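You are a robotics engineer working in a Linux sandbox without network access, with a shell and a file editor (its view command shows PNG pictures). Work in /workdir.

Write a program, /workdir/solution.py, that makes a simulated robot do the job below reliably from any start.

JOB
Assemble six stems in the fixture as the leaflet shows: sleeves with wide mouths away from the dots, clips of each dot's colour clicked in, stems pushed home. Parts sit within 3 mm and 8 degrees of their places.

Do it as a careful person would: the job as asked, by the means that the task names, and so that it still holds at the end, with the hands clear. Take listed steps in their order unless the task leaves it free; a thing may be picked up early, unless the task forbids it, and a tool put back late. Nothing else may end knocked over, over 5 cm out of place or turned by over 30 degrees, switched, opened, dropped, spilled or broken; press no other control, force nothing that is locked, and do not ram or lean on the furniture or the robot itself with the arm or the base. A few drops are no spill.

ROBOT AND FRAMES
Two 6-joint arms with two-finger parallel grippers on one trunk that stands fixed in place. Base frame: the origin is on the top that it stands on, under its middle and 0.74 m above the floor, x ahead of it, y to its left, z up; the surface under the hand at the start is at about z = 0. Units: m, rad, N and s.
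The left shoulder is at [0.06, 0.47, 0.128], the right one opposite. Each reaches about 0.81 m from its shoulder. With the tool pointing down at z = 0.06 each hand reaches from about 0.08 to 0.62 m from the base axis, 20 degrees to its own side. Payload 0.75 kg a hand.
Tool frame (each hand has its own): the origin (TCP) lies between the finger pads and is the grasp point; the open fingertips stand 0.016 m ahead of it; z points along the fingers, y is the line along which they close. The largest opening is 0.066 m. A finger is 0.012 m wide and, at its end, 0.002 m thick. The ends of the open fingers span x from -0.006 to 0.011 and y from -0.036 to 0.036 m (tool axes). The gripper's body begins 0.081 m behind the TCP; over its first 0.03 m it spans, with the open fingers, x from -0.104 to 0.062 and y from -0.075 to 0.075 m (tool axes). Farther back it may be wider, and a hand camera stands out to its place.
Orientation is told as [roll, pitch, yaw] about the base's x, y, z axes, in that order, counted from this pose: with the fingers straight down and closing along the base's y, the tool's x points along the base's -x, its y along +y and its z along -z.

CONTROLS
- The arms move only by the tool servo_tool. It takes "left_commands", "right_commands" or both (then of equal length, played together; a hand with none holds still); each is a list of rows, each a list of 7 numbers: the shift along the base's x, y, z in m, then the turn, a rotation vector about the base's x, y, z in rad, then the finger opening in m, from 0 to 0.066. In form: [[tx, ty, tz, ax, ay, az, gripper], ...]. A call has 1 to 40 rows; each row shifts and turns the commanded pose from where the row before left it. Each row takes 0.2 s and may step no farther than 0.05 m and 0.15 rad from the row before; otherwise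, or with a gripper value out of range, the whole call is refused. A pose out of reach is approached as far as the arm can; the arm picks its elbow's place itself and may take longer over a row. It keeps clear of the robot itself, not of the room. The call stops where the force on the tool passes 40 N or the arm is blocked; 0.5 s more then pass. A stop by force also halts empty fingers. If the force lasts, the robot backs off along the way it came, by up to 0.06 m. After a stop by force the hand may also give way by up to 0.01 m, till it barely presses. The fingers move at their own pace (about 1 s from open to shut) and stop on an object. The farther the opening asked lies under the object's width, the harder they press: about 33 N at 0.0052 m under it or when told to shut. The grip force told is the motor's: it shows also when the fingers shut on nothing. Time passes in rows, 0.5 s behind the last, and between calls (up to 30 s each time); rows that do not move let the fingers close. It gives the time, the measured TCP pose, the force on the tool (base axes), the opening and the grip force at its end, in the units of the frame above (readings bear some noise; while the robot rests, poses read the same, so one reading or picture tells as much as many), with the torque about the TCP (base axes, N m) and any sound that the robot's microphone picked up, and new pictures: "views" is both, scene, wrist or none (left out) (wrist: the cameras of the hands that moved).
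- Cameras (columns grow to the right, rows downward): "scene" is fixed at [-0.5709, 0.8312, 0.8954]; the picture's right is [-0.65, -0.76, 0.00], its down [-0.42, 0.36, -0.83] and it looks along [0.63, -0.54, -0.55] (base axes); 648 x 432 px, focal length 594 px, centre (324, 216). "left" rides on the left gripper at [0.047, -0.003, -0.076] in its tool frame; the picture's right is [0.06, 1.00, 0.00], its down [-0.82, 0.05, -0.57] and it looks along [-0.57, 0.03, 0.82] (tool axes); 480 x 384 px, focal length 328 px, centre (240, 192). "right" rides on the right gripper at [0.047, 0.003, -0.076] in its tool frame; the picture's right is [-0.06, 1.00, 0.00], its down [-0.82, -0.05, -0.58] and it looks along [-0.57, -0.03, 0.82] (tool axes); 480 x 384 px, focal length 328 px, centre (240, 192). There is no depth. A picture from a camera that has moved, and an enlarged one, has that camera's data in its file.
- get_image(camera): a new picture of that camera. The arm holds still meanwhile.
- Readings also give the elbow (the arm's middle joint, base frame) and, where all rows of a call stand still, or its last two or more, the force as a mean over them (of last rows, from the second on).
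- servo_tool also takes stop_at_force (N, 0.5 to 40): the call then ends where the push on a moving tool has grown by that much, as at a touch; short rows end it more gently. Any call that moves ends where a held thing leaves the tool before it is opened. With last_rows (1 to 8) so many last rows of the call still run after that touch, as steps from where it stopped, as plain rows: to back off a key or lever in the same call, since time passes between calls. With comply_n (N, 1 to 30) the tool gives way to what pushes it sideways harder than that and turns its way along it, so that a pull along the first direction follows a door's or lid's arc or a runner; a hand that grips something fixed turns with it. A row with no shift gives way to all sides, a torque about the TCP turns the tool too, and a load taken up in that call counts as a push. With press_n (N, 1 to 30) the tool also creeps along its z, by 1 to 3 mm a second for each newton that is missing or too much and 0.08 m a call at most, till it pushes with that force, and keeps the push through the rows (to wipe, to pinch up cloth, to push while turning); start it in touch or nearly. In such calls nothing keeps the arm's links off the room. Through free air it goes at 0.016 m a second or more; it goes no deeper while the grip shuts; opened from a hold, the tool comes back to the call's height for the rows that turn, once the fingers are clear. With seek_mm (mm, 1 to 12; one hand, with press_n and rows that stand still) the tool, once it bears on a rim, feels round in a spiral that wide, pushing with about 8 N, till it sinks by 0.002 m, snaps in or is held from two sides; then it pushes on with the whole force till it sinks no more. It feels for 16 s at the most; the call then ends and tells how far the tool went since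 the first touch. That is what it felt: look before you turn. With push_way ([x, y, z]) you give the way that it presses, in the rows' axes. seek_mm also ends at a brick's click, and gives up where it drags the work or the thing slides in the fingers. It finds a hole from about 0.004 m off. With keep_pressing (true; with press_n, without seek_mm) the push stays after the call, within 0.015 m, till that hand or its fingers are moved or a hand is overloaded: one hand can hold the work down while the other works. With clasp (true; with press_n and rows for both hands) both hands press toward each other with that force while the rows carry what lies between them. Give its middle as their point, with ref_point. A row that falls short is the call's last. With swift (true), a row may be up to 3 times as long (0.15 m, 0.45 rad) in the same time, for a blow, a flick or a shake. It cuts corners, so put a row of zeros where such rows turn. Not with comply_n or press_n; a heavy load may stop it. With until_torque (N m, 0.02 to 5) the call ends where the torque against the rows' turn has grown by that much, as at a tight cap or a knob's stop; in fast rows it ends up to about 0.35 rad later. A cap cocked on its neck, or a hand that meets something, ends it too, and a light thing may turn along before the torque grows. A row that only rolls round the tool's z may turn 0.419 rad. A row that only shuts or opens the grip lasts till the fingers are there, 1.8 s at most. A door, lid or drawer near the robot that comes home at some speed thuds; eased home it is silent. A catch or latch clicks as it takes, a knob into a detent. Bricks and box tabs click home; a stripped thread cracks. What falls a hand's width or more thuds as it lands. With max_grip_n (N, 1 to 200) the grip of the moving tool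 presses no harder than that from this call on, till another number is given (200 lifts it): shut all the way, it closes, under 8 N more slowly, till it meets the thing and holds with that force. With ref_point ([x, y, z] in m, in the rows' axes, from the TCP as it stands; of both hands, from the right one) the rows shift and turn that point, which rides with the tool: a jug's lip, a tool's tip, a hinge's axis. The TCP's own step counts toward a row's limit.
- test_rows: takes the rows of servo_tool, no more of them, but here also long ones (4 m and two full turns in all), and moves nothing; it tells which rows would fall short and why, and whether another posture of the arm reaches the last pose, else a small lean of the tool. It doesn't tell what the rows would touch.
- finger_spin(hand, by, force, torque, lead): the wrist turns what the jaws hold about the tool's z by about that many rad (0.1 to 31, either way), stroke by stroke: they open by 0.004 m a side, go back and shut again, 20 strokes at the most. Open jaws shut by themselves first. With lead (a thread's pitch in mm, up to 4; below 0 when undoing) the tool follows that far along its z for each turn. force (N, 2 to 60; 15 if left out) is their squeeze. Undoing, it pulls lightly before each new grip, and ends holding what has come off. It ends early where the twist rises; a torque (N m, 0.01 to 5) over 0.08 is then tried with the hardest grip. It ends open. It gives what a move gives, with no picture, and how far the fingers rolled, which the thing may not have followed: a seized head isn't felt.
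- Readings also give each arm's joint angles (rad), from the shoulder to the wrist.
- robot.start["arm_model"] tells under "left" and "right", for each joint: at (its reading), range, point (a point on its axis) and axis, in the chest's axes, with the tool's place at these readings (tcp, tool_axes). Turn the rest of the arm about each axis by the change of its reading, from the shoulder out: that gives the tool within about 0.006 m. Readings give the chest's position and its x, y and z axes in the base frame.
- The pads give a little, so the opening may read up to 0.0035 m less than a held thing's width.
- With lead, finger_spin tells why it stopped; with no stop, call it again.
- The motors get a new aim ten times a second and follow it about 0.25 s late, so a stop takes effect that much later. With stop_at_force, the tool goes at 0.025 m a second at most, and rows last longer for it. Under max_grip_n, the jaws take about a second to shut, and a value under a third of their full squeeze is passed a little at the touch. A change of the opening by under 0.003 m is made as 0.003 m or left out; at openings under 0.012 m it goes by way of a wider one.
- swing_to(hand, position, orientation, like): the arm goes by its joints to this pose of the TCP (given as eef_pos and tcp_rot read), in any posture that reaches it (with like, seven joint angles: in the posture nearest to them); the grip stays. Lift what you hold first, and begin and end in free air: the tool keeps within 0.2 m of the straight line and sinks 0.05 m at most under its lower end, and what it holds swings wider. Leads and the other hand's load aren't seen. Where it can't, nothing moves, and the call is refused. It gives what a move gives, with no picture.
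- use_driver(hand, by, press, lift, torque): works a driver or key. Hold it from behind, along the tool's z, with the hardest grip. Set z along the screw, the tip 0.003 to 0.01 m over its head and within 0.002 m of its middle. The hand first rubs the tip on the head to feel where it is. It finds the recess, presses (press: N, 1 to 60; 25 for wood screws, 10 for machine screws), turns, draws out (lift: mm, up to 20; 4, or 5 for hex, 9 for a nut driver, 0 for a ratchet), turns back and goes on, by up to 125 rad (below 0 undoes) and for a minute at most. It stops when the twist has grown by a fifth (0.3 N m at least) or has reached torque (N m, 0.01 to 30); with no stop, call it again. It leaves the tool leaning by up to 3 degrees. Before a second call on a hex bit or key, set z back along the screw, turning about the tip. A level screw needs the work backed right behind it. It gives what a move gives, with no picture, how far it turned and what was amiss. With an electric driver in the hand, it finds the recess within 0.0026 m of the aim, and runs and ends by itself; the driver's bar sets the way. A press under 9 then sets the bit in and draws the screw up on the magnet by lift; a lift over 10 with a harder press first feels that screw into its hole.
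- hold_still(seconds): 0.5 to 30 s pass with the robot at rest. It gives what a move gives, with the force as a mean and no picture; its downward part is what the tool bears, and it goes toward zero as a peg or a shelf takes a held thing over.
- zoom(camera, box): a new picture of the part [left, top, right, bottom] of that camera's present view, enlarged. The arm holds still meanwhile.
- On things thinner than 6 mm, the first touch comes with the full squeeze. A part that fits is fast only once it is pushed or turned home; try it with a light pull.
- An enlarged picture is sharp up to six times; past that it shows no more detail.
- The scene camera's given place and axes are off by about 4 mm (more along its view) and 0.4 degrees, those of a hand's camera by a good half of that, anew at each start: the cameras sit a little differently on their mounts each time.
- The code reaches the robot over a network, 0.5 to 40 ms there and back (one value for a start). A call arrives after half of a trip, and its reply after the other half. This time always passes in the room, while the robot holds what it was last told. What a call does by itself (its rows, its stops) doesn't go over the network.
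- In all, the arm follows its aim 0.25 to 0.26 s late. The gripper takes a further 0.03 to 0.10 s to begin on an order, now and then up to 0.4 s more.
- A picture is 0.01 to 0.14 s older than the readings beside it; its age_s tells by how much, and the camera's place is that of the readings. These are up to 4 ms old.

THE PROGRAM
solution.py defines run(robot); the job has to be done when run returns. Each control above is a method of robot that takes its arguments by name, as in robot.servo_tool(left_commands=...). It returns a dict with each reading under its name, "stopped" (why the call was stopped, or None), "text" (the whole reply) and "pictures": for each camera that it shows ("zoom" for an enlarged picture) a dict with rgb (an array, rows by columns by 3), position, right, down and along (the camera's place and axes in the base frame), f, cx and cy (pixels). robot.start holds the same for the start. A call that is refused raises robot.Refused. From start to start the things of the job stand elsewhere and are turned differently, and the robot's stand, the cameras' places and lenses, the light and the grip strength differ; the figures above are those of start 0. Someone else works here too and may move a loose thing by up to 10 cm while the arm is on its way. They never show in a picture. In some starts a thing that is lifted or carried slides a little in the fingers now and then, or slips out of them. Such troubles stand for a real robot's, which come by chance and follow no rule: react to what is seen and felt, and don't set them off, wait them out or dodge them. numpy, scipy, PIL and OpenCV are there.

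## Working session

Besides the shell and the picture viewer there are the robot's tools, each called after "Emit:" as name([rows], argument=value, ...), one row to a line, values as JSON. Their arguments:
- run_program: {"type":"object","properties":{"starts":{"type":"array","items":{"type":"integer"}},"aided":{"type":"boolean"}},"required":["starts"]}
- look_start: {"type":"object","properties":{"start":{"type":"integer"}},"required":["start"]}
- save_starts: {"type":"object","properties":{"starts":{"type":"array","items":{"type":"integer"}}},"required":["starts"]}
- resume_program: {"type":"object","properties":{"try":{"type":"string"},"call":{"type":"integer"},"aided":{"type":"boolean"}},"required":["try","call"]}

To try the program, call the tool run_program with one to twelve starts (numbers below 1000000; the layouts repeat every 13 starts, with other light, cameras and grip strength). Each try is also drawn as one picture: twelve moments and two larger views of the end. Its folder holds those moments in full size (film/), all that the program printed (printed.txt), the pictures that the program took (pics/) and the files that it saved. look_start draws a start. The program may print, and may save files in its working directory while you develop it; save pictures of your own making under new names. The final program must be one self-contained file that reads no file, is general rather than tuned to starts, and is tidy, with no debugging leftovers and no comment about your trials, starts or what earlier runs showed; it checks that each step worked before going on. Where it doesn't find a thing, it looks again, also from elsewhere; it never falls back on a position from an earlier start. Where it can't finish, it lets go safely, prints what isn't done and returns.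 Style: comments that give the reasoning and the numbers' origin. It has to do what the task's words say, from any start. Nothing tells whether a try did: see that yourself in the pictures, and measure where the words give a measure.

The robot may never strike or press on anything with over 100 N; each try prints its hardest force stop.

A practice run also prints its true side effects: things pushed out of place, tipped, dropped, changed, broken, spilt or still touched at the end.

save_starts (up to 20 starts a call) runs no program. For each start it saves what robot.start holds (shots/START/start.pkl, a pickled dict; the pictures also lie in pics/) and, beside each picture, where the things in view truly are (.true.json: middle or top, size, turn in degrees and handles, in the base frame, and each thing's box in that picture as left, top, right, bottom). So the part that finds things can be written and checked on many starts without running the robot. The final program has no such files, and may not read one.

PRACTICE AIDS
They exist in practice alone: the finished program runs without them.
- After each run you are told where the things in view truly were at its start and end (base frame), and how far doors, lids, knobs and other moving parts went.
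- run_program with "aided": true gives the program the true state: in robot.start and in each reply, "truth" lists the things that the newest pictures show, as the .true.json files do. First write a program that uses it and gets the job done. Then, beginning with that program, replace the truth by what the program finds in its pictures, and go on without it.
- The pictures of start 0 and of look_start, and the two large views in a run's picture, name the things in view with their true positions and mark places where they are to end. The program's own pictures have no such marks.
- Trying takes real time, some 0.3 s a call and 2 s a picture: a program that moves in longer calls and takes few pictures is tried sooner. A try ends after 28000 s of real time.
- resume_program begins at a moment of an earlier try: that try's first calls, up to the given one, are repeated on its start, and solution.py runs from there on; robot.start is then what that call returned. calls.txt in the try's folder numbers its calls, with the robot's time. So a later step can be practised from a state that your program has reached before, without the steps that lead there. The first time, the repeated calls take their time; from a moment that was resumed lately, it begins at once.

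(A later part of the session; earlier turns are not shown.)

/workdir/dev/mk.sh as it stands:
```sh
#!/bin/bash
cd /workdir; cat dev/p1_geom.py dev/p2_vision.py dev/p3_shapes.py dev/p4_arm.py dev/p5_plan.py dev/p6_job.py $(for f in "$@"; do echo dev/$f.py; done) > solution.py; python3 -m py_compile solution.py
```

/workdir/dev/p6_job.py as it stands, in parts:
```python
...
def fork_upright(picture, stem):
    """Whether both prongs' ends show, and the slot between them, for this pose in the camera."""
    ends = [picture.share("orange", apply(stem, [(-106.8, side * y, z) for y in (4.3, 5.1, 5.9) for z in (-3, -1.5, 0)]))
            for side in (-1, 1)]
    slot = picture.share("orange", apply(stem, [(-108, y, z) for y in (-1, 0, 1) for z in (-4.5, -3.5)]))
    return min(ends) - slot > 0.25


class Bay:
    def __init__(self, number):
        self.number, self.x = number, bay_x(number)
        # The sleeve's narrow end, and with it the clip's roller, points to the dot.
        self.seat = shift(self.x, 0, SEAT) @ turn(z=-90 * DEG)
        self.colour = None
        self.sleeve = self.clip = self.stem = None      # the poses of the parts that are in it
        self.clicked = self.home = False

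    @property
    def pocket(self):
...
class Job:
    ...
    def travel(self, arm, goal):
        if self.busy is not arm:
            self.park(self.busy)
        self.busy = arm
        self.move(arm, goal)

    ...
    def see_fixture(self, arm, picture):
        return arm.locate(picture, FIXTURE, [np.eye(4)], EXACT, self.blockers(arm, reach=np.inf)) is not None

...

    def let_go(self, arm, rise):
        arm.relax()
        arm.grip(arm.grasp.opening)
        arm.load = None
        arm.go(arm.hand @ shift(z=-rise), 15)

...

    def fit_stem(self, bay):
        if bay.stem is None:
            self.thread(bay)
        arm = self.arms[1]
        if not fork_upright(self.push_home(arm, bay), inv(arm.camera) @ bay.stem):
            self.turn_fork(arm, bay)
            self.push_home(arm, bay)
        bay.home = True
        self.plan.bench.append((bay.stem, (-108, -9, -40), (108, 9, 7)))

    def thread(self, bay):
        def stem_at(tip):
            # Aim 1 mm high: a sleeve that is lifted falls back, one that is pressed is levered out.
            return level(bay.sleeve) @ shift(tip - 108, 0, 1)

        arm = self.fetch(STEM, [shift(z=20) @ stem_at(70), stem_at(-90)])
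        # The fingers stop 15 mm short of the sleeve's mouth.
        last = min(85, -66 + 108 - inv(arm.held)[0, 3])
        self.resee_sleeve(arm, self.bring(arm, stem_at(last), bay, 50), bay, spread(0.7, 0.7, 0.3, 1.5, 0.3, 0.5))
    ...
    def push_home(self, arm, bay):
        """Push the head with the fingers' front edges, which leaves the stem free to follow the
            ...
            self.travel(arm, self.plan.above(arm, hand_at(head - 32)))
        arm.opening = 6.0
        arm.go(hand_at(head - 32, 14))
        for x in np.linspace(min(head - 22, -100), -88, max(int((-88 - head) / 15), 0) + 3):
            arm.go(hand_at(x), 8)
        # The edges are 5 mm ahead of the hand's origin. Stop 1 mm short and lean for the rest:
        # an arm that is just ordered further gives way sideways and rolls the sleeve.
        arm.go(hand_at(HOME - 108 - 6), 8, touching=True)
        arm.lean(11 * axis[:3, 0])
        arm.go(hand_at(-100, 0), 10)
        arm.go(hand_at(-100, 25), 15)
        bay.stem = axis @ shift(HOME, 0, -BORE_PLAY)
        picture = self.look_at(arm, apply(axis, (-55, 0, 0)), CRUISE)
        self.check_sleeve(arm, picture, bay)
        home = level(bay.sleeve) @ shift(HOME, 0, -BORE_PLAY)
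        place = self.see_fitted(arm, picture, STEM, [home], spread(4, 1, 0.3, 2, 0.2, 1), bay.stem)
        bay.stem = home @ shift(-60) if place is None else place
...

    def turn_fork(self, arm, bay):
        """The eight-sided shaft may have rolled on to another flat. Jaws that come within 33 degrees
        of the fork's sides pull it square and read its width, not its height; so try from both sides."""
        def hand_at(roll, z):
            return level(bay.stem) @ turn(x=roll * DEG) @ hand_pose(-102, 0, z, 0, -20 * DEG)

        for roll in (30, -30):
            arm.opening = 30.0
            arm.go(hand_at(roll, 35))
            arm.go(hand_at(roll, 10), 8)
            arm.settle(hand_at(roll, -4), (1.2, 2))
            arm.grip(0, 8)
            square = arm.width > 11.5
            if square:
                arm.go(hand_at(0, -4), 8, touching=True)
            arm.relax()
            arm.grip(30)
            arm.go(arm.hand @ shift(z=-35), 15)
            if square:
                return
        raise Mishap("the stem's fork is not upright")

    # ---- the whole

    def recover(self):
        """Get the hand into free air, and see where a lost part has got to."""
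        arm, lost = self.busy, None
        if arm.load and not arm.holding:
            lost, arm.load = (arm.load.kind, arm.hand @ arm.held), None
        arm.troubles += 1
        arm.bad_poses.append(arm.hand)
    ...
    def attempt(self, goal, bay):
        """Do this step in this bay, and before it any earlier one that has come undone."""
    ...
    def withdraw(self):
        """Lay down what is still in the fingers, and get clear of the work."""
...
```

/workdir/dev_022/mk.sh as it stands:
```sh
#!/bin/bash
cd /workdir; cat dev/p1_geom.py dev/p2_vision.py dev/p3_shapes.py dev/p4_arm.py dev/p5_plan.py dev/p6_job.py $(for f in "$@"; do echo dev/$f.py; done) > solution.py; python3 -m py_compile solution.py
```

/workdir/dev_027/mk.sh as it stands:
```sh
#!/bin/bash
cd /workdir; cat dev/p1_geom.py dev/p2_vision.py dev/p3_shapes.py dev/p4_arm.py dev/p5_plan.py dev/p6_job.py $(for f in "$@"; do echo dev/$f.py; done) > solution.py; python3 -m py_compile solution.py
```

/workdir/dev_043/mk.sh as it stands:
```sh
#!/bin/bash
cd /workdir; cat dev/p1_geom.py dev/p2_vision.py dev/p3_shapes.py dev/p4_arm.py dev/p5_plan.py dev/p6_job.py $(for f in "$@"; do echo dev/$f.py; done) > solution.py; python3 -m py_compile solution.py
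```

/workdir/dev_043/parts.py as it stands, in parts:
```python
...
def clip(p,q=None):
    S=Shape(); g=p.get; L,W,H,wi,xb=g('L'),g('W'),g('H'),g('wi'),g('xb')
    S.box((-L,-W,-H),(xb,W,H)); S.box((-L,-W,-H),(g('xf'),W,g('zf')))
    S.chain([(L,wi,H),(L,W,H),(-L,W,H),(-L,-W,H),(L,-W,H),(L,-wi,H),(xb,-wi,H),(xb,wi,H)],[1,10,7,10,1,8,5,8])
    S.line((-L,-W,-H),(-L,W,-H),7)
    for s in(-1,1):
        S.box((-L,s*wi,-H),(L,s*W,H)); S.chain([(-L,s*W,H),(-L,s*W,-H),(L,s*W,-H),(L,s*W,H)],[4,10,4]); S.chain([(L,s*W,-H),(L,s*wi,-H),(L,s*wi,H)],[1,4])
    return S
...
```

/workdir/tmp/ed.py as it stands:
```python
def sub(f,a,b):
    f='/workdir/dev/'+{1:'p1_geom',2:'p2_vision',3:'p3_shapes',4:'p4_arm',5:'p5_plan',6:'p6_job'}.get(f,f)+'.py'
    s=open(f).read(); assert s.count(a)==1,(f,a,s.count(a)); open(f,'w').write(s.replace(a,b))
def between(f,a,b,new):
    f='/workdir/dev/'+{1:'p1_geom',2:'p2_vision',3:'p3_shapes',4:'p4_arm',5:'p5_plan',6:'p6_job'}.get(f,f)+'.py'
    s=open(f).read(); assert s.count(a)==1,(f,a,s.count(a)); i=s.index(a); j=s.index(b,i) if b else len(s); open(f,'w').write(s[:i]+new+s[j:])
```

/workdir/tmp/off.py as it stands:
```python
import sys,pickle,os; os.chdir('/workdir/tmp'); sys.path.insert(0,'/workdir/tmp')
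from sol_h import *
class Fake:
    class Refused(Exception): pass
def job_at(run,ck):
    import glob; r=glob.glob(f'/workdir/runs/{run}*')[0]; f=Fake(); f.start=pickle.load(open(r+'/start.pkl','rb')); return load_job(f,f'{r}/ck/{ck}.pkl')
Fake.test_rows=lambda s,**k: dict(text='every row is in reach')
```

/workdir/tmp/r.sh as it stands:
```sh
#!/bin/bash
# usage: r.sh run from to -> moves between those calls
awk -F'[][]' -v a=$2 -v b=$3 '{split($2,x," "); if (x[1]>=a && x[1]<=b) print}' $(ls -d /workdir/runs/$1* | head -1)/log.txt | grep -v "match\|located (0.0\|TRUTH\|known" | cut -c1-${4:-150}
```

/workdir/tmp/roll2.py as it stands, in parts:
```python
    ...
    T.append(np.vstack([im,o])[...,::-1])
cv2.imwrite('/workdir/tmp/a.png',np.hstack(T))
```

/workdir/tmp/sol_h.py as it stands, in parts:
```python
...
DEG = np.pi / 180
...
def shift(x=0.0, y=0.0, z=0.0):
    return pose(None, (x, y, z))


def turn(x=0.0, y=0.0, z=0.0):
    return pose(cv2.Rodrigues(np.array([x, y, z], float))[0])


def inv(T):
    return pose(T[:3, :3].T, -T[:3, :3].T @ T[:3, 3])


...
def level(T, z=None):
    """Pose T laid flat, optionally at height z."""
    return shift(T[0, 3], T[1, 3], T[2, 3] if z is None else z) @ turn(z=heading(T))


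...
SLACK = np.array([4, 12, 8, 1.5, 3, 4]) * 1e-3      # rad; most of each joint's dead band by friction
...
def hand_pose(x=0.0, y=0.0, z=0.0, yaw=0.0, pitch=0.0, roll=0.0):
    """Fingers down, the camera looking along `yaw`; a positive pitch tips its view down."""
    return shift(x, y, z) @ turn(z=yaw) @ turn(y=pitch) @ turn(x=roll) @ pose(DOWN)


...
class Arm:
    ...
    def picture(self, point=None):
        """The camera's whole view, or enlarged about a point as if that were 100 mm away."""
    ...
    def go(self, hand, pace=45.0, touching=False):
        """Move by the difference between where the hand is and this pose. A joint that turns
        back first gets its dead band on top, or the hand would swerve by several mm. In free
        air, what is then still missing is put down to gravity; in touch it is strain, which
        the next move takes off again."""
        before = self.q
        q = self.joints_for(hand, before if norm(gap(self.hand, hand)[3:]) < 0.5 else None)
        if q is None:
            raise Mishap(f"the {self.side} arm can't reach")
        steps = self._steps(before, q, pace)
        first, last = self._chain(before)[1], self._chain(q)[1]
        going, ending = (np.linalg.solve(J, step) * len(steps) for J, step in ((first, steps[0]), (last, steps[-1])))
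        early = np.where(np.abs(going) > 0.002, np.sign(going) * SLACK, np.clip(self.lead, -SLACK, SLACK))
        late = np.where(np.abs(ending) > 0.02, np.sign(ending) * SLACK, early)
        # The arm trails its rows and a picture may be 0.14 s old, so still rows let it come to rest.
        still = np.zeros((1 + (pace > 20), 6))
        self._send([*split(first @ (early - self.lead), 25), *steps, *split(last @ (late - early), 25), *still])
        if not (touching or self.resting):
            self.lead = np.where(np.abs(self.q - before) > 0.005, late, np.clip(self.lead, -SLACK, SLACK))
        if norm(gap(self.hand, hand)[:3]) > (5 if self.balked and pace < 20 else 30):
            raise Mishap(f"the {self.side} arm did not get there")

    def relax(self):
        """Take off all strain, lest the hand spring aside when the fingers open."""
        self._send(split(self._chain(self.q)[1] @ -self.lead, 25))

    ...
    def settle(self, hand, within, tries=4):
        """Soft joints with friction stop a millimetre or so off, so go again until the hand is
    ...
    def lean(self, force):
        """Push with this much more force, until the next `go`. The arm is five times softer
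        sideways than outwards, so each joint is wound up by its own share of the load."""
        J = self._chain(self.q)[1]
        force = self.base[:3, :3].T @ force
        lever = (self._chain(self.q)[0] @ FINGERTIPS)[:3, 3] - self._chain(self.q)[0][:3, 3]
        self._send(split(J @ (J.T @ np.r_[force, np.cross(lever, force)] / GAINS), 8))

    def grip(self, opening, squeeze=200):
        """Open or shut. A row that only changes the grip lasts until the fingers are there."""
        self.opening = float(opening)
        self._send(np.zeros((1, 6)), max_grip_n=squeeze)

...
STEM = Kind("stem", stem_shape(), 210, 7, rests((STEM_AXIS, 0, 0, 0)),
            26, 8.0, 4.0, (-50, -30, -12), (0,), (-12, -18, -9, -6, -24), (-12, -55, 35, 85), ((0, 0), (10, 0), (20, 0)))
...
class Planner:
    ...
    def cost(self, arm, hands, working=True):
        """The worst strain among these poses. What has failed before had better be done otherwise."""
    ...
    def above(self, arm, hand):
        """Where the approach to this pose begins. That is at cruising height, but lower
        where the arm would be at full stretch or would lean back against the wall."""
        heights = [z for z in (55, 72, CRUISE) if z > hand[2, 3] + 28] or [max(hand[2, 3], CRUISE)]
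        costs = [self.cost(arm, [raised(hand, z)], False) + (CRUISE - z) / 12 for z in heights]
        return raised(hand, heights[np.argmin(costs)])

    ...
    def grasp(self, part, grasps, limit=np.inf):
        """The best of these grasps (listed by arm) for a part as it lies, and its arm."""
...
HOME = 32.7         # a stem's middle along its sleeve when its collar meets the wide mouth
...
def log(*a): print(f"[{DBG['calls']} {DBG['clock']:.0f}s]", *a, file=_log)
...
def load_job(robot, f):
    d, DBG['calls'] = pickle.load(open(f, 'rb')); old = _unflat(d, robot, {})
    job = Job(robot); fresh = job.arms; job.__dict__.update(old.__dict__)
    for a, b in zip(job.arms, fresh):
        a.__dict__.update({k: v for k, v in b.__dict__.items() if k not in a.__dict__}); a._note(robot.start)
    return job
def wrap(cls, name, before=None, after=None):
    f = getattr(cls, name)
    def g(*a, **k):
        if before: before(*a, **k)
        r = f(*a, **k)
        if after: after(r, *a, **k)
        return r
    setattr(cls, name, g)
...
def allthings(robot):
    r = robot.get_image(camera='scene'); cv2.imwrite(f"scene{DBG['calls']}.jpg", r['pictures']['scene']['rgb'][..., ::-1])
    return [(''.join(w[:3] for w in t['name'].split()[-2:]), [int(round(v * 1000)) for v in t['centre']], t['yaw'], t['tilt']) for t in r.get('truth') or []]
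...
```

Emit:
resume_program(try="049_start145", call=751, aided=true)

```text
start 145: the program crashed; ended at 1338 s after 142 calls; force stops 0; side effects: none; picture: runs/050_start145/film.png
truly, at the start (base frame, m): large grey sleeve middle [0.073, -0.16, 0.013], turned 55.0 degrees; thick orange stem middle [0.043, 0.183, 0.006], turned -173.0 degrees; large grey sleeve middle [0.438, -0.38, 0.013], turned 99.0 degrees; thick orange stem middle [0.231, 0.299, 0.006], turned -88.0 degrees; large grey sleeve middle [0.361, -0.236, 0.013], turned 166.0 degrees; thick orange stem middle [0.272, 0.311, 0.006], turned -92.0 degrees; large grey sleeve middle [0.269, -0.23, 0.013], turned -86.0 degrees; thick orange stem middle [0.335, 0.272, 0.006], turned -91.0 degrees; large grey sleeve middle [0.3, -0.131, 0.013], turned 11.0 degrees; thick orange stem middle [0.174, 0.379, 0.006], turned -92.0 degrees; large grey sleeve middle [0.307, -0.378, 0.013], turned 96.0 degrees; thick orange stem middle [0.519, 0.357, 0.006], turned 52.0 degrees; red clip middle [0.208, -0.199, 0.02], turned -91.0 degrees; blue clip middle [0.207, -0.275, 0.02], turned -91.0 degrees; green clip middle [0.206, -0.351, 0.02], turned -91.0 degrees; blue clip middle [0.206, -0.313, 0.02], turned -91.0 degrees
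truly, at the end (base frame, m): large grey sleeve middle [0.243, 0.001, 0.043], turned -90.0 degrees; thick orange stem middle [0.195, -0.031, 0.04], turned -90.0 degrees; large grey sleeve middle [0.339, 0.002, 0.043], turned -90.0 degrees; thick orange stem middle [0.231, 0.299, 0.006], turned -88.0 degrees; large grey sleeve middle [0.435, 0.002, 0.043], turned -90.0 degrees; thick orange stem middle [0.244, -0.031, 0.04], turned -90.0 degrees; large grey sleeve middle [0.387, 0.002, 0.043], turned -90.0 degrees; thick orange stem middle [0.335, 0.272, 0.006], turned -91.0 degrees; large grey sleeve middle [0.195, 0.001, 0.043], turned -90.0 degrees; thick orange stem middle [0.174, 0.379, 0.006], turned -92.0 degrees; large grey sleeve middle [0.29, 0.001, 0.043], turned -90.0 degrees; thick orange stem middle [0.519, 0.357, 0.006], turned 52.0 degrees; red clip middle [0.195, -0.002, 0.055], turned -90.0 degrees; blue clip middle [0.243, -0.002, 0.055], turned -89.0 degrees; green clip middle [0.29, -0.002, 0.055], turned -90.0 degrees; blue clip middle [0.339, -0.001, 0.055], turned -90.0 degrees
Bay 2: the left arm can't reach.
Bay 2: the left arm can't reach.
Bay 2: the left arm can't reach.
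Bay 2: the left arm can't reach.
Bay 2: the stem is not home.
Bay 2: the left arm can't reach.
Bay 2: the left arm can't reach.
Bay 2: the left arm can't reach.
Bay 2: the left arm can't reach.
Bay 2: the left arm can't reach.
Bay 2: the left arm can't reach.
Bay 2: the left arm can't reach.
Traceback (most recent call last):
  File "solution.py", line 2111, in run
    try: main(Spy(robot))
         ~~~~^^^^^^^^^^^^
  File "solution.py", line 2118, in main
    job.attempt('stem', job.bays[1])
    ~~~~~~~~~~~^^^^^^^^^^^^^^^^^^^^^
  File "solution.py", line 2078, in g
    r = f(*a, **k)
  File "solution.py", line 1945, in attempt
    raise Mishap(f"bay {bay.number + 1} can't be finished")
<run_path>.Mishap: bay 2 can't be finished
```

```bash
cd /workdir && cp solution.py tmp/sol_h.py && grep -n "def cost" -A42 dev/p5_plan.py && grep -n "def easiest" -A8 dev/p5_plan.py && cat > tmp/reach.py <<'E'
from off import *
for run in ('049_start145','049_start144'):
    j=job_at(run,'stem5'); a=j.arms[1]
    print(run,a.limits.round(2).tolist())
    for b in j.bays:
        S=b.seat@shift(HOME,0,-2.5); row=[]
        for roll in (30,20,-20,-30):
            ok=[(yaw,p,round(float(c),1)) for yaw in (0,180) for p in (-30,-20,-10,0,10,20,30) for c in [j.plan.cost(a,[S@turn(x=roll*DEG)@hand_pose(-102,0,z,yaw*DEG,p*DEG) for z in (35,)])] if c<np.inf]
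            row.append(f'{roll}: '+' '.join(f"{'' if y==0 else 'r'}{p}" for y,p,c in ok))
        print(b.number,' | '.join(row))
E
python3 tmp/reach.py; grep -E "MISHAP|lean|TRUE" runs/050_start145/log.txt | head -12 | cut -c1-170
```

```text
197:    def cost(self, arm, hands, working=True):
198-        """The worst strain among these poses. What has failed before had better be done otherwise."""
199-        worst = 0.0
200-        for hand in hands:
201-            failures = sum(near(hand, bad, spread(40, 40, 100, 5, 5, 15)) for bad in arm.bad_poses)
202-            worst = max(worst, self.strain(arm, hand, arm.joints_for(hand), working=working) + 3 * failures)
203-            if worst == np.inf:
204-                break
205-        return worst
206-
207-    def easiest(self, arm, hands):
208-        """The first of these poses that is easy, else the least hard."""
209-        return min(hands, key=lambda hand: max(self.cost(arm, [hand]), 3))
210-
211-    def above(self, arm, hand):
212-        """Where the approach to this pose begins. That is at cruising height, but lower
213-        where the arm would be at full stretch or would lean back against the wall."""
214-        heights = [z for z in (55, 72, CRUISE) if z > hand[2, 3] + 28] or [max(hand[2, 3], CRUISE)]
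215-        costs = [self.cost(arm, [raised(hand, z)], False) + (CRUISE - z) / 12 for z in heights]
216-        return raised(hand, heights[np.argmin(costs)])
217-
218-    def approach(self, arm, hand):
219-        """The cost of coming down to this pose."""
220-        if self.cost(arm, [hand]) == np.inf:
221-            return np.inf
222-        over = self.above(arm, hand)
223-        return self.cost(arm, [hand, over]) + (CRUISE - over[2, 3]) / 12
224-
225-    def holds(self, kind, places):
226-        """For each arm, the square grasps with which it can hold a part at all these places and
227-        see its front end (25 of the 30 degrees in view), each with what it costs more than its best."""
228-        holds = {}
229-        for arm in self.arms:
230-            grasps = []
231-            for spot, end, pitch in product(kind.spots, kind.ends, kind.pitches):
232-                hand = grasp_pose(spot, end, pitch, kind.depth)
233-                tip = apply(inv(hand @ arm.mount), (kind.length / 2 * np.cos(end * DEG), 0, 0))
234-                if tip[1] < tip[2] * np.tan(25 * DEG):
235-                    cost = (abs(pitch - kind.pitches[0]) + abs(spot - kind.spots[0])) / 8
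236-                    grasps.append(Grasp(cost + self.cost(arm, [place @ hand for place in places]), hand, kind.opening, True))
237-            least = min(grasp.cost for grasp in grasps)
238-            holds[arm] = [grasp._replace(cost=grasp.cost - least) for grasp in grasps if grasp.cost < np.inf]
239-        return holds
207:    def easiest(self, arm, hands):
208-        """The first of these poses that is easy, else the least hard."""
209-        return min(hands, key=lambda hand: max(self.cost(arm, [hand]), 3))
210-
211-    def above(self, arm, hand):
212-        """Where the approach to this pose begins. That is at cruising height, but lower
213-        where the arm would be at full stretch or would lean back against the wall."""
214-        heights = [z for z in (55, 72, CRUISE) if z > hand[2, 3] + 28] or [max(hand[2, 3], CRUISE)]
215-        costs = [self.cost(arm, [raised(hand, z)], False) + (CRUISE - z) / 12 for z in heights]
049_start145 [[-1.16, 1.36], [-1.82, 1.22], [0.03, 3.11], [-3.05, 3.05], [-1.83, 2.2], [-3.05, 3.05]]
0 30:  | 20:  | -20: -30 -20 -10 0 10 20 30 r-30 r-20 r-10 r0 r10 r20 r30 | -30: -30 -20 -10 0 10 20 30 r-30 r-20 r-10 r0 r10 r20 r30
1 30:  | 20: -30 -20 r30 | -20: -30 -20 -10 0 10 20 30 r-30 r-20 r-10 r0 r10 r20 r30 | -30: -30 -20 -10 0 10 20 r-20 r-10 r0 r10 r20 r30
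2 30: -30 -20 -10 | 20: -30 -20 -10 0 10 20 30 r-30 r-20 r-10 r0 r10 r20 r30 | -20: -30 -20 -10 0 10 20 r-20 r-10 r0 r10 r20 r30 | -30: -30 -20 -10 0 10 r-20 r-10 r0 r10 r20 r30
3 30: -30 -20 -10 0 10 20 30 r30 | 20: -30 -20 -10 0 10 20 30 r-30 r-20 r-10 r0 r10 r20 r30 | -20: -30 -20 -10 0 10 r-10 r0 r10 r20 r30 | -30: -30 -20 -10 0 r0 r10 r20 r30
4 30: -30 -20 -10 0 10 20 30 r-30 r-20 r-10 r0 r10 r20 r30 | 20: -30 -20 -10 0 10 20 30 r-30 r-20 r-10 r0 r10 r20 r30 | -20: -30 -20 -10 0 r0 r10 r20 r30 | -30: -30 -20 -10 r10 r20 r30
5 30: -30 -20 -10 0 10 20 30 r-30 r-20 r-10 r0 r10 r20 r30 | 20: -30 -20 -10 0 10 20 r-30 r-20 r-10 r0 r10 r20 r30 | -20: -30 -20 r10 r20 r30 | -30: 
049_start144 [[-1.16, 1.36], [-1.82, 1.22], [0.03, 3.11], [-3.05, 3.05], [-1.83, 2.2], [-3.05, 3.05]]
0 30: -30 r30 | 20: -30 -20 -10 0 r30 | -20: -30 -20 -10 0 10 20 30 r-30 r-20 r-10 r0 r10 r20 r30 | -30: -30 -20 -10 0 10 20 r-20 r-10 r0 r10 r20 r30
1 30: -30 -20 -10 0 10 20 30 | 20: -30 -20 -10 0 10 20 30 r10 r20 r30 | -20: -30 -20 -10 0 10 20 r-20 r-10 r0 r10 r20 r30 | -30: -30 -20 -10 0 10 r-10 r0 r10 r20 r30
2 30: -30 -20 -10 0 10 20 30 r30 | 20: -30 -20 -10 0 10 20 30 r-30 r-20 r-10 r0 r10 r20 r30 | -20: -30 -20 -10 0 10 r-10 r0 r10 r20 r30 | -30: -30 -20 -10 0 r0 r10 r20 r30
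3 30: -30 -20 -10 0 10 20 30 r-30 r10 r20 r30 | 20: -30 -20 -10 0 10 20 30 r-30 r-20 r-10 r0 r10 r20 r30 | -20: -30 -20 -10 r0 r10 r20 r30 | -30: -30 -20 r10 r20 r30
4 30: -30 -20 -10 0 10 20 30 r-30 r-20 r-10 r0 r10 r20 r30 | 20: -30 -20 -10 0 10 20 r-20 r-10 r0 r10 r20 r30 | -20: -30 -20 r20 r30 | -30: -30 r30
5 30: -30 -20 -10 0 10 20 r-20 r-10 r0 r10 r20 r30 | 20: -30 -20 -10 0 10 r-10 r0 r10 r20 r30 | -20:  | -30: 
[757 1165s]   lean [ -0. -11.   0.] (-69.0,80.3,34.4|-0.1,-20.0,-90.3)
[761 1169s]   TRUE [('sleeve', [243, 1, 43], -90.0, 0), ('stem', [242, -31, 40], -90.0, 45), ('clip', [243, -2, 55], -89.0, 0)]
[761 1169s] MISHAP the left arm can't reach
[769 1181s]   lean [ -0. -11.   0.] (-69.3,80.4,33.7|0.3,-19.9,-90.0)
[773 1185s]   TRUE [('sleeve', [243, 1, 43], -90.0, 0), ('stem', [243, -31, 40], -90.0, 45), ('clip', [243, -2, 55], -89.0, 0)]
[773 1185s] MISHAP the left arm can't reach
[781 1196s]   lean [  0. -11.   0.] (-70.8,80.1,34.8|0.3,-19.7,-89.9)
[785 1200s]   TRUE [('sleeve', [243, 1, 43], -90.0, 0), ('stem', [243, -31, 40], -90.0, 45), ('clip', [243, -2, 55], -89.0, 0)]
[785 1200s] MISHAP the left arm can't reach
[793 1211s]   lean [  0. -11.   0.] (-71.4,80.1,32.8|0.1,-19.7,-89.5)
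[797 1215s]   TRUE [('sleeve', [243, 1, 43], -90.0, 0), ('stem', [243, -31, 40], -90.0, 45), ('clip', [243, -2, 55], -89.0, 0)]
[797 1215s] MISHAP the left arm can't reach
```

```bash
cd /workdir && tmp/r.sh 050_start145 752 758 160; tmp/r.sh 050_start145 765 770 160
```

```text
[752 1159s]   l 5 [ -1.6  37.5 -27.2] g6  -> [243. 106.  69.] F [2.0, -6.1, -1.4] w5.1 
[752 1159s]   go (-71.2,107.3,56.7|0.0,-20.0,-90.2) off [ 1.5 -3.1 -0.6]
[753 1160s]   l 5 [ -5.7  -5.1 -32. ] g6  -> [240.2 103.   44.7] F [0.6, -0.7, 2.9] w5.1 
[753 1160s]   go (-71.2,99.5,33.7|0.0,-20.0,-90.2) off [-0.7  1.7 -2.2]
[754 1162s]   l 4 [  3.1 -11.9   6.5] g6  -> [242.   95.3  47.8] F [-1.9, 5.9, 0.5] w5.1 
[754 1162s]   go (-71.2,93.5,33.7|0.0,-20.0,-90.2) off [1.  0.  1.1]
[755 1163s]   l 3 [-0.5 -7.1 -0.7] g6  -> [240.1  88.6  45.8] F [-2.2, 6.3, 0.3] w5.1 
[755 1163s]   go (-71.3,87.5,33.7|0.0,-20.0,-90.2) off [-0.6 -0.5 -1. ]
[756 1164s]   l 3 [-0.1 -5.3  0.6] g6  -> [242.2  83.2  48.2] F [-2.7, 5.5, 0.1] w5.1 
[756 1164s]   go (-71.3,80.8,33.7|0.0,-20.0,-90.2) off [1.4 0.8 1.5]
[757 1165s]   l 3 [ -4.4 -16.5   8.9] g6  -> [243.   81.9  47.3] F [-1.6, 18.4, 1.8] w5.1 
[757 1165s]   lean [ -0. -11.   0.] (-69.0,80.3,34.4|-0.1,-20.0,-90.3)
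[758 1166s]   l 5 [ 5.9 39.6  5.7] g6  -> [240.6 102.2  57.2] F [3.2, -6.3, -2.7] w5.1 
[758 1166s]   go (-71.2,99.5,42.7|0.0,-20.0,-90.2) off [-0.6  0.8  1.5]
[765 1176s]   l 6 [ -5.6  -8.  -34.7] g6  -> [240.8 102.7  43.6] F [0.8, -0.5, 1.9] w5.1 
[765 1176s]   go (-71.4,99.6,33.7|0.0,-20.0,-90.3) off [ 0.1  1.6 -3.1]
[766 1177s]   l 4 [  2.3 -11.6   7.4] g6  -> [240.5  94.7  47.9] F [-2.5, 5.8, 0.5] w5.1 
[766 1177s]   go (-71.5,93.6,33.7|0.0,-20.0,-90.3) off [-0.3 -0.5  1.3]
[767 1178s]   l 3 [ 0.8 -6.5 -0.9] g6  -> [239.9  88.6  46.2] F [-2.2, 5.7, 0.3] w5.1 
[767 1178s]   go (-71.5,87.6,33.7|0.0,-20.0,-90.3) off [-0.5 -0.6 -0.5]
[768 1180s]   l 3 [-0.1 -5.4  0. ] g6  -> [240.9  82.4  45.9] F [-2.6, 5.8, 0.8] w5.1 
[768 1180s]   go (-71.5,80.9,33.7|0.0,-20.0,-90.3) off [ 0.5 -0.1 -0.7]
[769 1181s]   l 3 [ -4.2 -16.5   9. ] g6  -> [242.6  81.7  46.7] F [-4.7, 20.7, 0.5] w5.4 
[769 1181s]   lean [ -0. -11.   0.] (-69.3,80.4,33.7|0.3,-19.9,-90.0)
[770 1182s]   l 5 [ 5.4 40.2  5. ] g6  -> [241.7 100.5  57.8] F [3.0, -6.5, -2.5] w5.1 
[770 1182s]   go (-71.4,99.6,42.7|0.0,-20.0,-90.3) off [ 0.8 -0.8  2.2]
```

```bash
cd /workdir && python3 - <<'E'
import sys; sys.path.insert(0,'/workdir/tmp')
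from ed import *
between(6,'    def fit_stem(self, bay):','    def thread(self, bay):','''    def fit_stem(self, bay):
        if bay.stem is None:
            self.thread(bay)
        right, left = self.arms
        # Four rolls make half a turn, after which the fork is as it was.
        while not fork_upright(self.push_home(left, bay), inv(left.camera) @ bay.stem) and bay.rolls < 4:
            bay.rolls += 1
            self.roll_stem(right, level(bay.stem))
        bay.home = True
        self.plan.bench.append((bay.stem, (-108, -9, -40), (108, 9, 7)))

''')
between(6,'    def turn_fork(self, arm, bay):','    # ---- the whole','''    def roll_stem(self, arm, axis):
        """The eight-sided shaft may lie on any of its flats. Take it by its free end and roll
        it by 32 degrees, from where it tips over on to the next one."""
        def hand_at(roll, end, z=-STEM.depth):
            return axis @ turn(x=roll * DEG) @ hand_pose(70, 0, z, end * DEG)

        roll, end = min(product((0, -32), (0, 180)),
                        key=lambda way: self.plan.cost(arm, [hand_at(way[0] + more, way[1], 30) for more in (0, 32)]))
        arm.opening = 66.0
        self.travel(arm, self.plan.above(arm, hand_at(roll, end, 30)))
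        self.see_fixture(arm, arm.picture())
        arm.opening = STEM.opening
        arm.go(hand_at(roll, end, 12), 15)
        arm.go(hand_at(roll, end), 8)
        arm.settle(hand_at(roll, end), (1.2, 2))
        arm.grip(0, 8)
        try:
            arm.go(hand_at(roll + 32, end), 8, touching=True)
        finally:
            self.let_go(arm, STEM.opening, 30)

''')
sub(6,'''    def let_go(self, arm, rise):
        arm.relax()
        arm.grip(arm.grasp.opening)
''','''    def let_go(self, arm, rise, opening=None):
        arm.relax()
        arm.grip(opening or arm.grasp.opening)
''')
sub(6,'self.let_go(arm, STEM.opening, 30)','self.let_go(arm, 30, STEM.opening)')
sub(6,'arm.lean(11 * axis[:3, 0])','arm.lean(7 * axis[:3, 0])')
sub(6,'''        self.clicked = self.home = False
''','''        self.clicked = self.home = False
        self.rolls = 0                                  # that its stem has been given
''')
E
cat > dev/x19.py <<'E'

def main(robot):
    job = load_job(robot, '/workdir/runs/049_start145/ck/stem2.pkl')
    for b in job.bays: b.rolls = 0
    job.plan.bench.pop(); job.bays[1].home = False
    rolled = lambda: [t for t in allthings(robot) if t[1][2] > 28 and t[3]]
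    wrap(Job, 'roll_stem', after=lambda *a: log('TRUTH after roll', rolled()))
    job.attempt('stem', job.bays[1])
    log('TRUTH mended', rolled())
    job.roll_stem(job.arms[0], level(job.bays[0].stem)); job.bays[0].home = False
    job.attempt('stem', job.bays[0])
    log('TRUTH mended', rolled())
    arm = job.arms[1]; axis = level(job.bays[0].sleeve); H = lambda x, z=-9: axis @ hand_pose(x, 0, z, 0, -20 * DEG)
    arm.opening = 6.0; arm.go(H(-107, 14))
    for x in (-100, -94, -88, -81.3): arm.go(H(x), 8)
    for k in range(5):
        arm.lean(6 * axis[:3, 0]); log('TRUTH hard', arm.force.round(0), [t for t in allthings(robot) if t[1][2] > 28 and t[1][0] < 220])
    arm.go(H(-100, 0), 10); arm.go(H(-100, 25), 15)
    job.withdraw()
E
dev/mk.sh hooks x19
```

```text
(no output)
```

Emit:
resume_program(try="049_start145", call=751, aided=true)

```text
start 145: the program crashed; ended at 1232 s after 46 calls; force stops 0; side effects: none; picture: runs/051_start145/film.png
truly, at the start (base frame, m): large grey sleeve middle [0.073, -0.16, 0.013], turned 55.0 degrees; thick orange stem middle [0.043, 0.183, 0.006], turned -173.0 degrees; large grey sleeve middle [0.438, -0.38, 0.013], turned 99.0 degrees; thick orange stem middle [0.231, 0.299, 0.006], turned -88.0 degrees; large grey sleeve middle [0.361, -0.236, 0.013], turned 166.0 degrees; thick orange stem middle [0.272, 0.311, 0.006], turned -92.0 degrees; large grey sleeve middle [0.269, -0.23, 0.013], turned -86.0 degrees; thick orange stem middle [0.335, 0.272, 0.006], turned -91.0 degrees; large grey sleeve middle [0.3, -0.131, 0.013], turned 11.0 degrees; thick orange stem middle [0.174, 0.379, 0.006], turned -92.0 degrees; large grey sleeve middle [0.307, -0.378, 0.013], turned 96.0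 degrees; thick orange stem middle [0.519, 0.357, 0.006], turned 52.0 degrees; red clip middle [0.208, -0.199, 0.02], turned -91.0 degrees; blue clip middle [0.207, -0.275, 0.02], turned -91.0 degrees; green clip middle [0.206, -0.351, 0.02], turned -91.0 degrees; blue clip middle [0.206, -0.313, 0.02], turned -91.0 degrees
truly, at the end (base frame, m): large grey sleeve middle [0.243, 0.001, 0.043], turned -90.0 degrees; thick orange stem middle [0.194, -0.03, 0.04], turned -91.0 degrees; large grey sleeve middle [0.339, 0.002, 0.043], turned -90.0 degrees; thick orange stem middle [0.231, 0.299, 0.006], turned -88.0 degrees; large grey sleeve middle [0.435, 0.002, 0.043], turned -90.0 degrees; thick orange stem middle [0.243, -0.031, 0.04], turned -90.0 degrees; large grey sleeve middle [0.387, 0.002, 0.043], turned -90.0 degrees; thick orange stem middle [0.335, 0.272, 0.006], turned -91.0 degrees; large grey sleeve middle [0.195, 0.002, 0.043], turned -90.0 degrees; thick orange stem middle [0.174, 0.379, 0.006], turned -92.0 degrees; large grey sleeve middle [0.29, 0.001, 0.043], turned -90.0 degrees; thick orange stem middle [0.519, 0.357, 0.006], turned 52.0 degrees; red clip middle [0.195, -0.001, 0.055], turned -90.0 degrees; blue clip middle [0.243, -0.002, 0.055], turned -89.0 degrees; green clip middle [0.29, -0.002, 0.055], turned -90.0 degrees; blue clip middle [0.339, -0.001, 0.055], turned -90.0 degrees
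Traceback (most recent call last):
  File "solution.py", line 2112, in run
    try: main(Spy(robot))
         ~~~~^^^^^^^^^^^^
  File "solution.py", line 2124, in main
    job.roll_stem(job.arms[0], level(job.bays[0].stem)); job.bays[0].home = False
    ~~~~~~~~~~~~~^^^^^^^^^^^^^^^^^^^^^^^^^^^^^^^^^^^^^^
  File "solution.py", line 2079, in g
    r = f(*a, **k)
  File "solution.py", line 1915, in roll_stem
    self.let_go(arm, 30, STEM.opening)
    ~~~~~~~~~~~^^^^^^^^^^^^^^^^^^^^^^^
  File "solution.py", line 1698, in let_go
    arm.go(arm.hand @ shift(z=-rise), 15)
    ~~~~~~^^^^^^^^^^^^^^^^^^^^^^^^^^^^^^^
  File "solution.py", line 2079, in g
    r = f(*a, **k)
  File "solution.py", line 893, in go
    raise Mishap(f"the {self.side} arm did not get there")
<run_path>.Mishap: the right arm did not get there
```

```bash
cd /workdir && grep -E "MISHAP|lean|TRUTH (a|m|h)|heard" runs/051_start145/log.txt | cut -c1-230
```

```text
[757 1165s]   lean [-0. -7.  0.] (-71.2,80.5,34.0|-0.0,-19.7,-90.2)
[773 1190s] TRUTH after roll []
[782 1207s]   lean [ 0. -7.  0.] (-68.6,80.2,33.9|0.5,-20.1,-89.9)
[787 1211s] TRUTH mended []
[797 1232s] MISHAP the right arm did not get there
```

```bash
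cd /workdir && tmp/r.sh 051_start145 762 800 190
```

```text
[762 1175s]   l 18 [172.9 364.9 113.1] g66  -> [415.  434.  215.2] F [-5.4, 1.3, -3.4] w65.6 
[762 1175s]   go (88.8,430.6,198.3|-0.1,0.1,0.1) off [6.8 0.  2.5]
[763 1179s]   r 16 [-130.1  331.8 -120.8] g66  -> [280.9 -96.2  99.8] F [-5.1, -6.5, 0.2] w65.9 
[763 1179s]   go (-40.8,-103.2,90.0|32.0,0.0,89.2) off [-1.2  0.7 -2.3]
[765 1181s]   r 5 [-25.   -2.  -30.7] g26  -> [255.9 -97.4  62.4] F [5.3, 6.7, -1.6] w25.9 
[765 1181s]   go (-65.6,-102.9,50.3|32.0,0.0,89.2) off [-1.2 -1.1 -0.6]
[766 1182s]   r 4 [ -8.6   0.4 -22.7] g26  -> [249.5 -97.3  50.1] F [1.2, 0.3, 2.5] w25.9 
[766 1182s]   go (-74.0,-102.7,36.7|32.0,0.0,89.2) off [ 0.9 -1.   0.7]
[767 1183s]   r 2 [-0.8  0.9 -0. ] g26  -> [248.4 -96.6  49.5] F [0.1, -1.0, 2.1] w25.9 
[767 1183s]   go (-74.0,-102.7,37.4|32.2,-0.3,88.9) off [-0.2 -0.3 -0.6]
[768 1185s]   r 1 [0. 0. 0.] g0 {'max_grip_n': 8} -> [247.3 -96.   48.1] F [-2.7, -2.0, 1.0] w8.6 
[769 1187s]   r 7 [-5.4  1.6 10.9] g0  -> [241.4 -94.4  51.9] F [4.0, 5.8, -1.6] w8.6 
[769 1187s]   go (-71.9,-102.8,36.1|0.0,0.0,89.2) off [-0.1  1.9  0.3]
[770 1188s]   r 2 [ -3.9  -4.7 -22.9] g0  -> [237.8 -94.5  40.9] F [0.1, -0.6, 2.6] w8.6 
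[771 1189s]   r 1 [0. 0. 0.] g26 {'max_grip_n': 200} -> [237.7 -97.4  38.9] F [1.6, 0.2, 1.4] w25.4 
[772 1190s]   r 5 [-5.1  4.3 24.2] g26  -> [230.5 -98.   50.3] F [0.2, -0.3, -3.9] w25.4 
[772 1190s]   go (-76.4,-102.3,53.9|-3.4,5.6,86.4) off [ -4.8  -5.4 -17.3]
[774 1192s]   r 4 [-5.5 12.1 53.2] g66  -> [227.5 -86.2 102.1] F [0.7, -0.3, -3.8] w65.6 
[774 1192s]   go (-86.8,-96.0,90.0|-7.3,11.6,82.9) off [ 2.4 -0.4 -1.4]
[775 1196s]   r 16 [ 184.3 -346.   104.4] g66  -> [ 407.9 -427.5  217.1] F [-5.6, -0.5, -3.9] w65.6 
[775 1196s]   go (87.9,-430.7,197.6|0.1,0.2,0.3) off [2.4 0.5 2.8]
[776 1200s]   l 18 [-175.4 -310.9 -112.8] g66  -> [242.1 127.9 103.4] F [-3.2, 5.1, 0.0] w65.6 
[776 1200s]   go (-71.8,127.7,90.0|-0.0,-20.0,-90.0) off [-0.  -2.3  1.1]
[777 1201s]   l 4 [ -3.8 -14.1 -39. ] g6  -> [239.4 109.5  67.2] F [1.3, 0.7, 3.3] w5.4 
[777 1201s]   go (-71.8,107.2,56.8|-0.0,-20.0,-90.0) off [-1.5  0.5 -2.5]
[778 1202s]   l 5 [  0.5  -8.3 -20.2] g6  -> [238.7 102.2  47.3] F [0.3, -1.3, 2.5] w5.4 
[778 1202s]   go (-71.8,99.5,33.8|-0.0,-20.0,-90.0) off [-1.5  0.8  0.4]
[779 1204s]   l 3 [  3.9 -10.9   4. ] g6  -> [241.8  95.1  47.1] F [-1.1, 5.2, 0.4] w5.4 
[779 1204s]   go (-71.8,93.5,33.8|-0.0,-20.0,-90.0) off [ 1.6 -0.2  0.2]
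[780 1205s]   l 2 [-1.7 -5.8 -0.3] g6  -> [239.7  89.   46.7] F [-2.1, 6.1, 0.3] w5.4 
[780 1205s]   go (-71.8,87.5,33.8|-0.0,-20.0,-90.0) off [-0.5 -0.2 -0.1]
[781 1206s]   l 3 [ 0.3 -6.3  0. ] g6  -> [241.3  83.1  47.1] F [-1.9, 4.9, 0.1] w5.4 
[781 1206s]   go (-71.8,80.8,33.8|-0.0,-20.0,-90.0) off [1.2 0.6 0.3]
[782 1207s]   l 2 [ -2.7 -10.5   5.7] g6  -> [243.1  81.8  46.9] F [-1.2, 13.1, 3.5] w5.4 
[782 1207s]   lean [ 0. -7.  0.] (-68.6,80.2,33.9|0.5,-20.1,-89.9)
[783 1208s]   l 5 [ 4.  34.2  9. ] g6  -> [239.8 101.1  58. ] F [2.9, -6.1, -1.9] w5.4 
[783 1208s]   go (-71.8,99.5,42.8|-0.0,-20.0,-90.0) off [-0.6 -0.4  2.2]
[784 1210s]   l 4 [ 4.3 -4.6 27.5] g6  -> [242.3 100.   81.2] F [0.9, -0.6, -3.8] w5.4 
[784 1210s]   go (-71.8,99.5,67.8|-0.0,-20.0,-90.0) off [ 1.3 -1.3  0.7]
[785 1211s]   l 4 [ -0.5 -26.5  11.4] g66  -> [245.4  71.7 100. ] F [-2.4, 7.1, -1.1] w65.9 
[785 1211s]   go (-69.0,72.1,90.0|-0.1,-19.8,-90.4) off [ 1.3 -1.6 -2.5]
[786 1211s]   located (-72.1,-0.2,42.9|1.6,-0.4,-90.2) score 0.60 hand (-67.9,70.9,87.5|-0.2,-19.5,-89.9)
[786 1211s]   TRUE [('sleeve', [243, 1, 43], -90.0, 0), ('stem', [243, -31, 40], -90.0, 0), ('clip', [243, -2, 55], -89.0, 0)]
[786 1211s]   located (-72.1,-33.4,40.3|-0.6,0.1,-90.1) score 0.62 hand (-67.9,71.0,87.5|-0.2,-19.6,-89.9)
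[788 1217s]   l 18 [169.4 367.2 114.1] g66  -> [411.8 433.2 214.6] F [-5.6, -0.3, -1.9] w65.9 
[788 1217s]   go (88.8,430.7,198.3|-0.1,0.1,0.1) off [ 3.6 -1.   2. ]
[789 1221s]   r 18 [-176.5  336.3 -116.8] g66  -> [233.5 -94.5  98.8] F [-5.1, -6.6, -0.5] w65.6 
[789 1221s]   go (-87.8,-102.3,90.0|32.0,0.0,90.0) off [-1.2  1.2 -3.5]
[791 1223s]   r 5 [-25.3  -3.1 -30.7] g26  -> [210.  -97.   63.8] F [5.2, 7.2, -2.3] w25.4 
[791 1223s]   go (-112.8,-102.3,50.0|32.0,0.0,90.0) off [ 0.3 -1.3  1.4]
[792 1225s]   r 5 [ -9.6  -0.  -24.4] g26  -> [201.5 -95.9  47. ] F [1.4, 0.0, 2.8] w25.4 
[792 1225s]   go (-121.3,-102.3,36.5|32.0,0.0,90.0) off [ 0.3 -0.2 -1.8]
[793 1226s]   r 1 [0. 0. 0.] g0 {'max_grip_n': 8} -> [200.2 -96.3  45.9] F [-1.4, -2.0, 1.5] w8.6 
[794 1228s]   r 7 [-6.2  1.7 13.2] g0  -> [193.1 -94.3  52.3] F [3.0, 6.7, -2.1] w8.4 
[794 1228s]   go (-119.2,-102.3,35.9|0.0,0.0,90.0) off [-0.9  1.4  1.2]
[795 1229s]   r 2 [ -1.6  -9.1 -22.1] g0  -> [189.8 -96.3  42.1] F [-0.3, 3.0, 2.9] w8.4 
[796 1230s]   r 1 [0. 0. 0.] g26 {'max_grip_n': 200} -> [ 188.7 -102.2   38.7] F [-1.1, -1.0, 0.9] w25.4 
[797 1232s]   r 5 [-6.7  0.1 23.8] g26  -> [ 186.  -108.2   43. ] F [-1.1, -2.9, -2.5] w25.4 {'right hand out of reach, approached as far as the arm can': "row 4 (row 4: the arm would meet t
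[797 1232s] MISHAP the right arm did not get there
[797 1232s] END real 27s
```

```bash
cd /workdir && python3 - <<'E'
import sys; sys.path.insert(0,'/workdir/tmp')
from ed import *
sub(4,'''        if not (touching or self.resting):
            self.lead = np.where(np.abs(self.q - before) > 0.005, late, np.clip(self.lead, -SLACK, SLACK))
''','''        self.lead = q + late - self.q
        if self.balked or not (touching or self.resting):
            self.lead = np.where(np.abs(self.q - before) > 0.005, late, np.clip(self.lead, -SLACK, SLACK))
''')
sub(6,'arm.go(hand_at(roll + 32, end), 8, touching=True)','arm.go(hand_at(roll + 32, end), 8)')
E
dev/mk.sh hooks x19
```

```text
(no output)
```

Emit:
resume_program(try="049_start145", call=751, aided=true)

```text
start 145: the program crashed; ended at 1262 s after 72 calls; force stops 1, the hardest at 43 N; side effects: sb stem0 is still touched; picture: runs/052_start145/film.png
truly, at the start (base frame, m): large grey sleeve middle [0.073, -0.16, 0.013], turned 55.0 degrees; thick orange stem middle [0.043, 0.183, 0.006], turned -173.0 degrees; large grey sleeve middle [0.438, -0.38, 0.013], turned 99.0 degrees; thick orange stem middle [0.231, 0.299, 0.006], turned -88.0 degrees; large grey sleeve middle [0.361, -0.236, 0.013], turned 166.0 degrees; thick orange stem middle [0.272, 0.311, 0.006], turned -92.0 degrees; large grey sleeve middle [0.269, -0.23, 0.013], turned -86.0 degrees; thick orange stem middle [0.335, 0.272, 0.006], turned -91.0 degrees; large grey sleeve middle [0.3, -0.131, 0.013], turned 11.0 degrees; thick orange stem middle [0.174, 0.379, 0.006], turned -92.0 degrees; large grey sleeve middle [0.307, -0.378, 0.013], turned 96.0 degrees; thick orange stem middle [0.519, 0.357, 0.006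], turned 52.0 degrees; red clip middle [0.208, -0.199, 0.02], turned -91.0 degrees; blue clip middle [0.207, -0.275, 0.02], turned -91.0 degrees; green clip middle [0.206, -0.351, 0.02], turned -91.0 degrees; blue clip middle [0.206, -0.313, 0.02], turned -91.0 degrees
truly, at the end (base frame, m): large grey sleeve middle [0.243, 0.001, 0.043], turned -90.0 degrees; thick orange stem middle [0.196, -0.031, 0.044], turned -90.0 degrees; large grey sleeve middle [0.339, 0.002, 0.043], turned -90.0 degrees; thick orange stem middle [0.231, 0.299, 0.006], turned -88.0 degrees; large grey sleeve middle [0.435, 0.002, 0.043], turned -90.0 degrees; thick orange stem middle [0.244, -0.031, 0.04], turned -90.0 degrees; large grey sleeve middle [0.387, 0.002, 0.043], turned -90.0 degrees; thick orange stem middle [0.335, 0.272, 0.006], turned -91.0 degrees; large grey sleeve middle [0.195, 0.001, 0.043], turned -90.0 degrees; thick orange stem middle [0.174, 0.379, 0.006], turned -92.0 degrees; large grey sleeve middle [0.29, 0.001, 0.043], turned -90.0 degrees; thick orange stem middle [0.519, 0.357, 0.006], turned 52.0 degrees; red clip middle [0.195, -0.002, 0.055], turned -90.0 degrees; blue clip middle [0.243, -0.002, 0.055], turned -89.0 degrees; green clip middle [0.29, -0.002, 0.055], turned -90.0 degrees; blue clip middle [0.339, -0.001, 0.055], turned -90.0 degrees
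Traceback (most recent call last):
  File "solution.py", line 2113, in run
    try: main(Spy(robot))
         ~~~~^^^^^^^^^^^^
  File "solution.py", line 2132, in main
    arm.lean(6 * axis[:3, 0]); log('TRUTH hard', arm.force.round(0), [t for t in allthings(robot) if t[1][2] > 28 and t[1][0] < 220])
    ~~~~~~~~^^^^^^^^^^^^^^^^^
  File "solution.py", line 2080, in g
    r = f(*a, **k)
  File "solution.py", line 941, in lean
    self._send(split(J @ (J.T @ np.r_[force, np.cross(lever, force)] / GAINS), 8))
    ~~~~~~~~~~^^^^^^^^^^^^^^^^^^^^^^^^^^^^^^^^^^^^^^^^^^^^^^^^^^^^^^^^^^^^^^^^^^^^
  File "solution.py", line 871, in _send
    raise Mishap(f"the {self.side} arm was stopped")
<run_path>.Mishap: the left arm was stopped
```

```bash
cd /workdir && grep -E "MISHAP|lean|TRUTH (a|m|h)|heard" runs/052_start145/log.txt | cut -c1-230
```

```text
[757 1165s]   lean [-0. -7.  0.] (-71.2,80.5,34.0|-0.0,-19.7,-90.2)
[772 1189s] TRUTH after roll []
[780 1204s]   lean [-0. -7.  0.] (-70.8,80.2,33.6|0.1,-19.8,-90.3)
[785 1208s] TRUTH mended []
[796 1229s] TRUTH after roll [('oraste', [196, -29, 40], -90.0, 10)]
[804 1244s]   lean [-0. -7.  0.] (-118.4,80.3,33.4|0.2,-19.8,-90.9)
[809 1248s] TRUTH mended []
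[815 1258s]   lean [ 0. -6.  0.] (-119.6,80.7,33.6|-0.1,-19.8,-89.6)
[816 1258s] TRUTH hard [-1. 12.  1.] [('oraste', [196, -31, 40], -90.0, 0), ('gresle', [195, 1, 43], -90.0, 0), ('redcli', [195, -2, 55], -90.0, 0)]
[817 1259s]   lean [ 0. -6.  0.] (-116.9,80.2,33.1|0.2,-20.1,-89.5)
[818 1259s] TRUTH hard [-2. 20.  4.] [('oraste', [196, -32, 41], -90.0, 0), ('gresle', [195, 1, 43], -90.0, 0), ('redcli', [195, -2, 55], -90.0, 0)]
[819 1260s]   lean [ 0. -6.  0.] (-112.9,80.1,33.0|0.8,-20.3,-89.6)
[820 1260s] TRUTH hard [-1. 28.  3.] [('oraste', [195, -32, 41], -91.0, 1), ('gresle', [195, 1, 43], -90.0, 0), ('redcli', [195, -2, 55], -90.0, 0)]
[821 1261s]   lean [ 0. -6.  0.] (-109.4,80.0,32.1|1.2,-20.4,-89.6)
[822 1261s] TRUTH hard [-1. 38.  7.] [('oraste', [195, -31, 43], -91.0, 2), ('gresle', [195, 1, 43], -90.0, 0), ('redcli', [195, -2, 55], -90.0, 0)]
[823 1262s] MISHAP the left arm was stopped
```

```bash
cd /workdir && cat > dev/x19.py <<'E'

def main(robot):
    job = load_job(robot, '/workdir/runs/049_start145/ck/stem2.pkl')
    for b in job.bays: b.rolls = 0
    rolled = lambda: [(t[1], t[3]) for t in allthings(robot) if t[1][2] > 28 and t[0] == 'oraste']
    wrap(Job, 'roll_stem', after=lambda *a: log('TRUTH after roll', rolled()))
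    wrap(Job, 'let_go', before=lambda *a: log('TRUTH before let go', rolled()))
    g = Arm.grip
    def grip(s, o, q=200):
        g(s, o, SQ[0] if o == 0 else q); log('TRUTH grip', o, s.width, rolled())
    Arm.grip = grip
    SQ = [8]
    for q in (8, 8, 200, 200, 200, 200):
        SQ[0] = q
        job.roll_stem(job.arms[0], level(job.bays[0].stem))
    job.withdraw()
E
dev/mk.sh hooks x19
```

```text
(no output)
```

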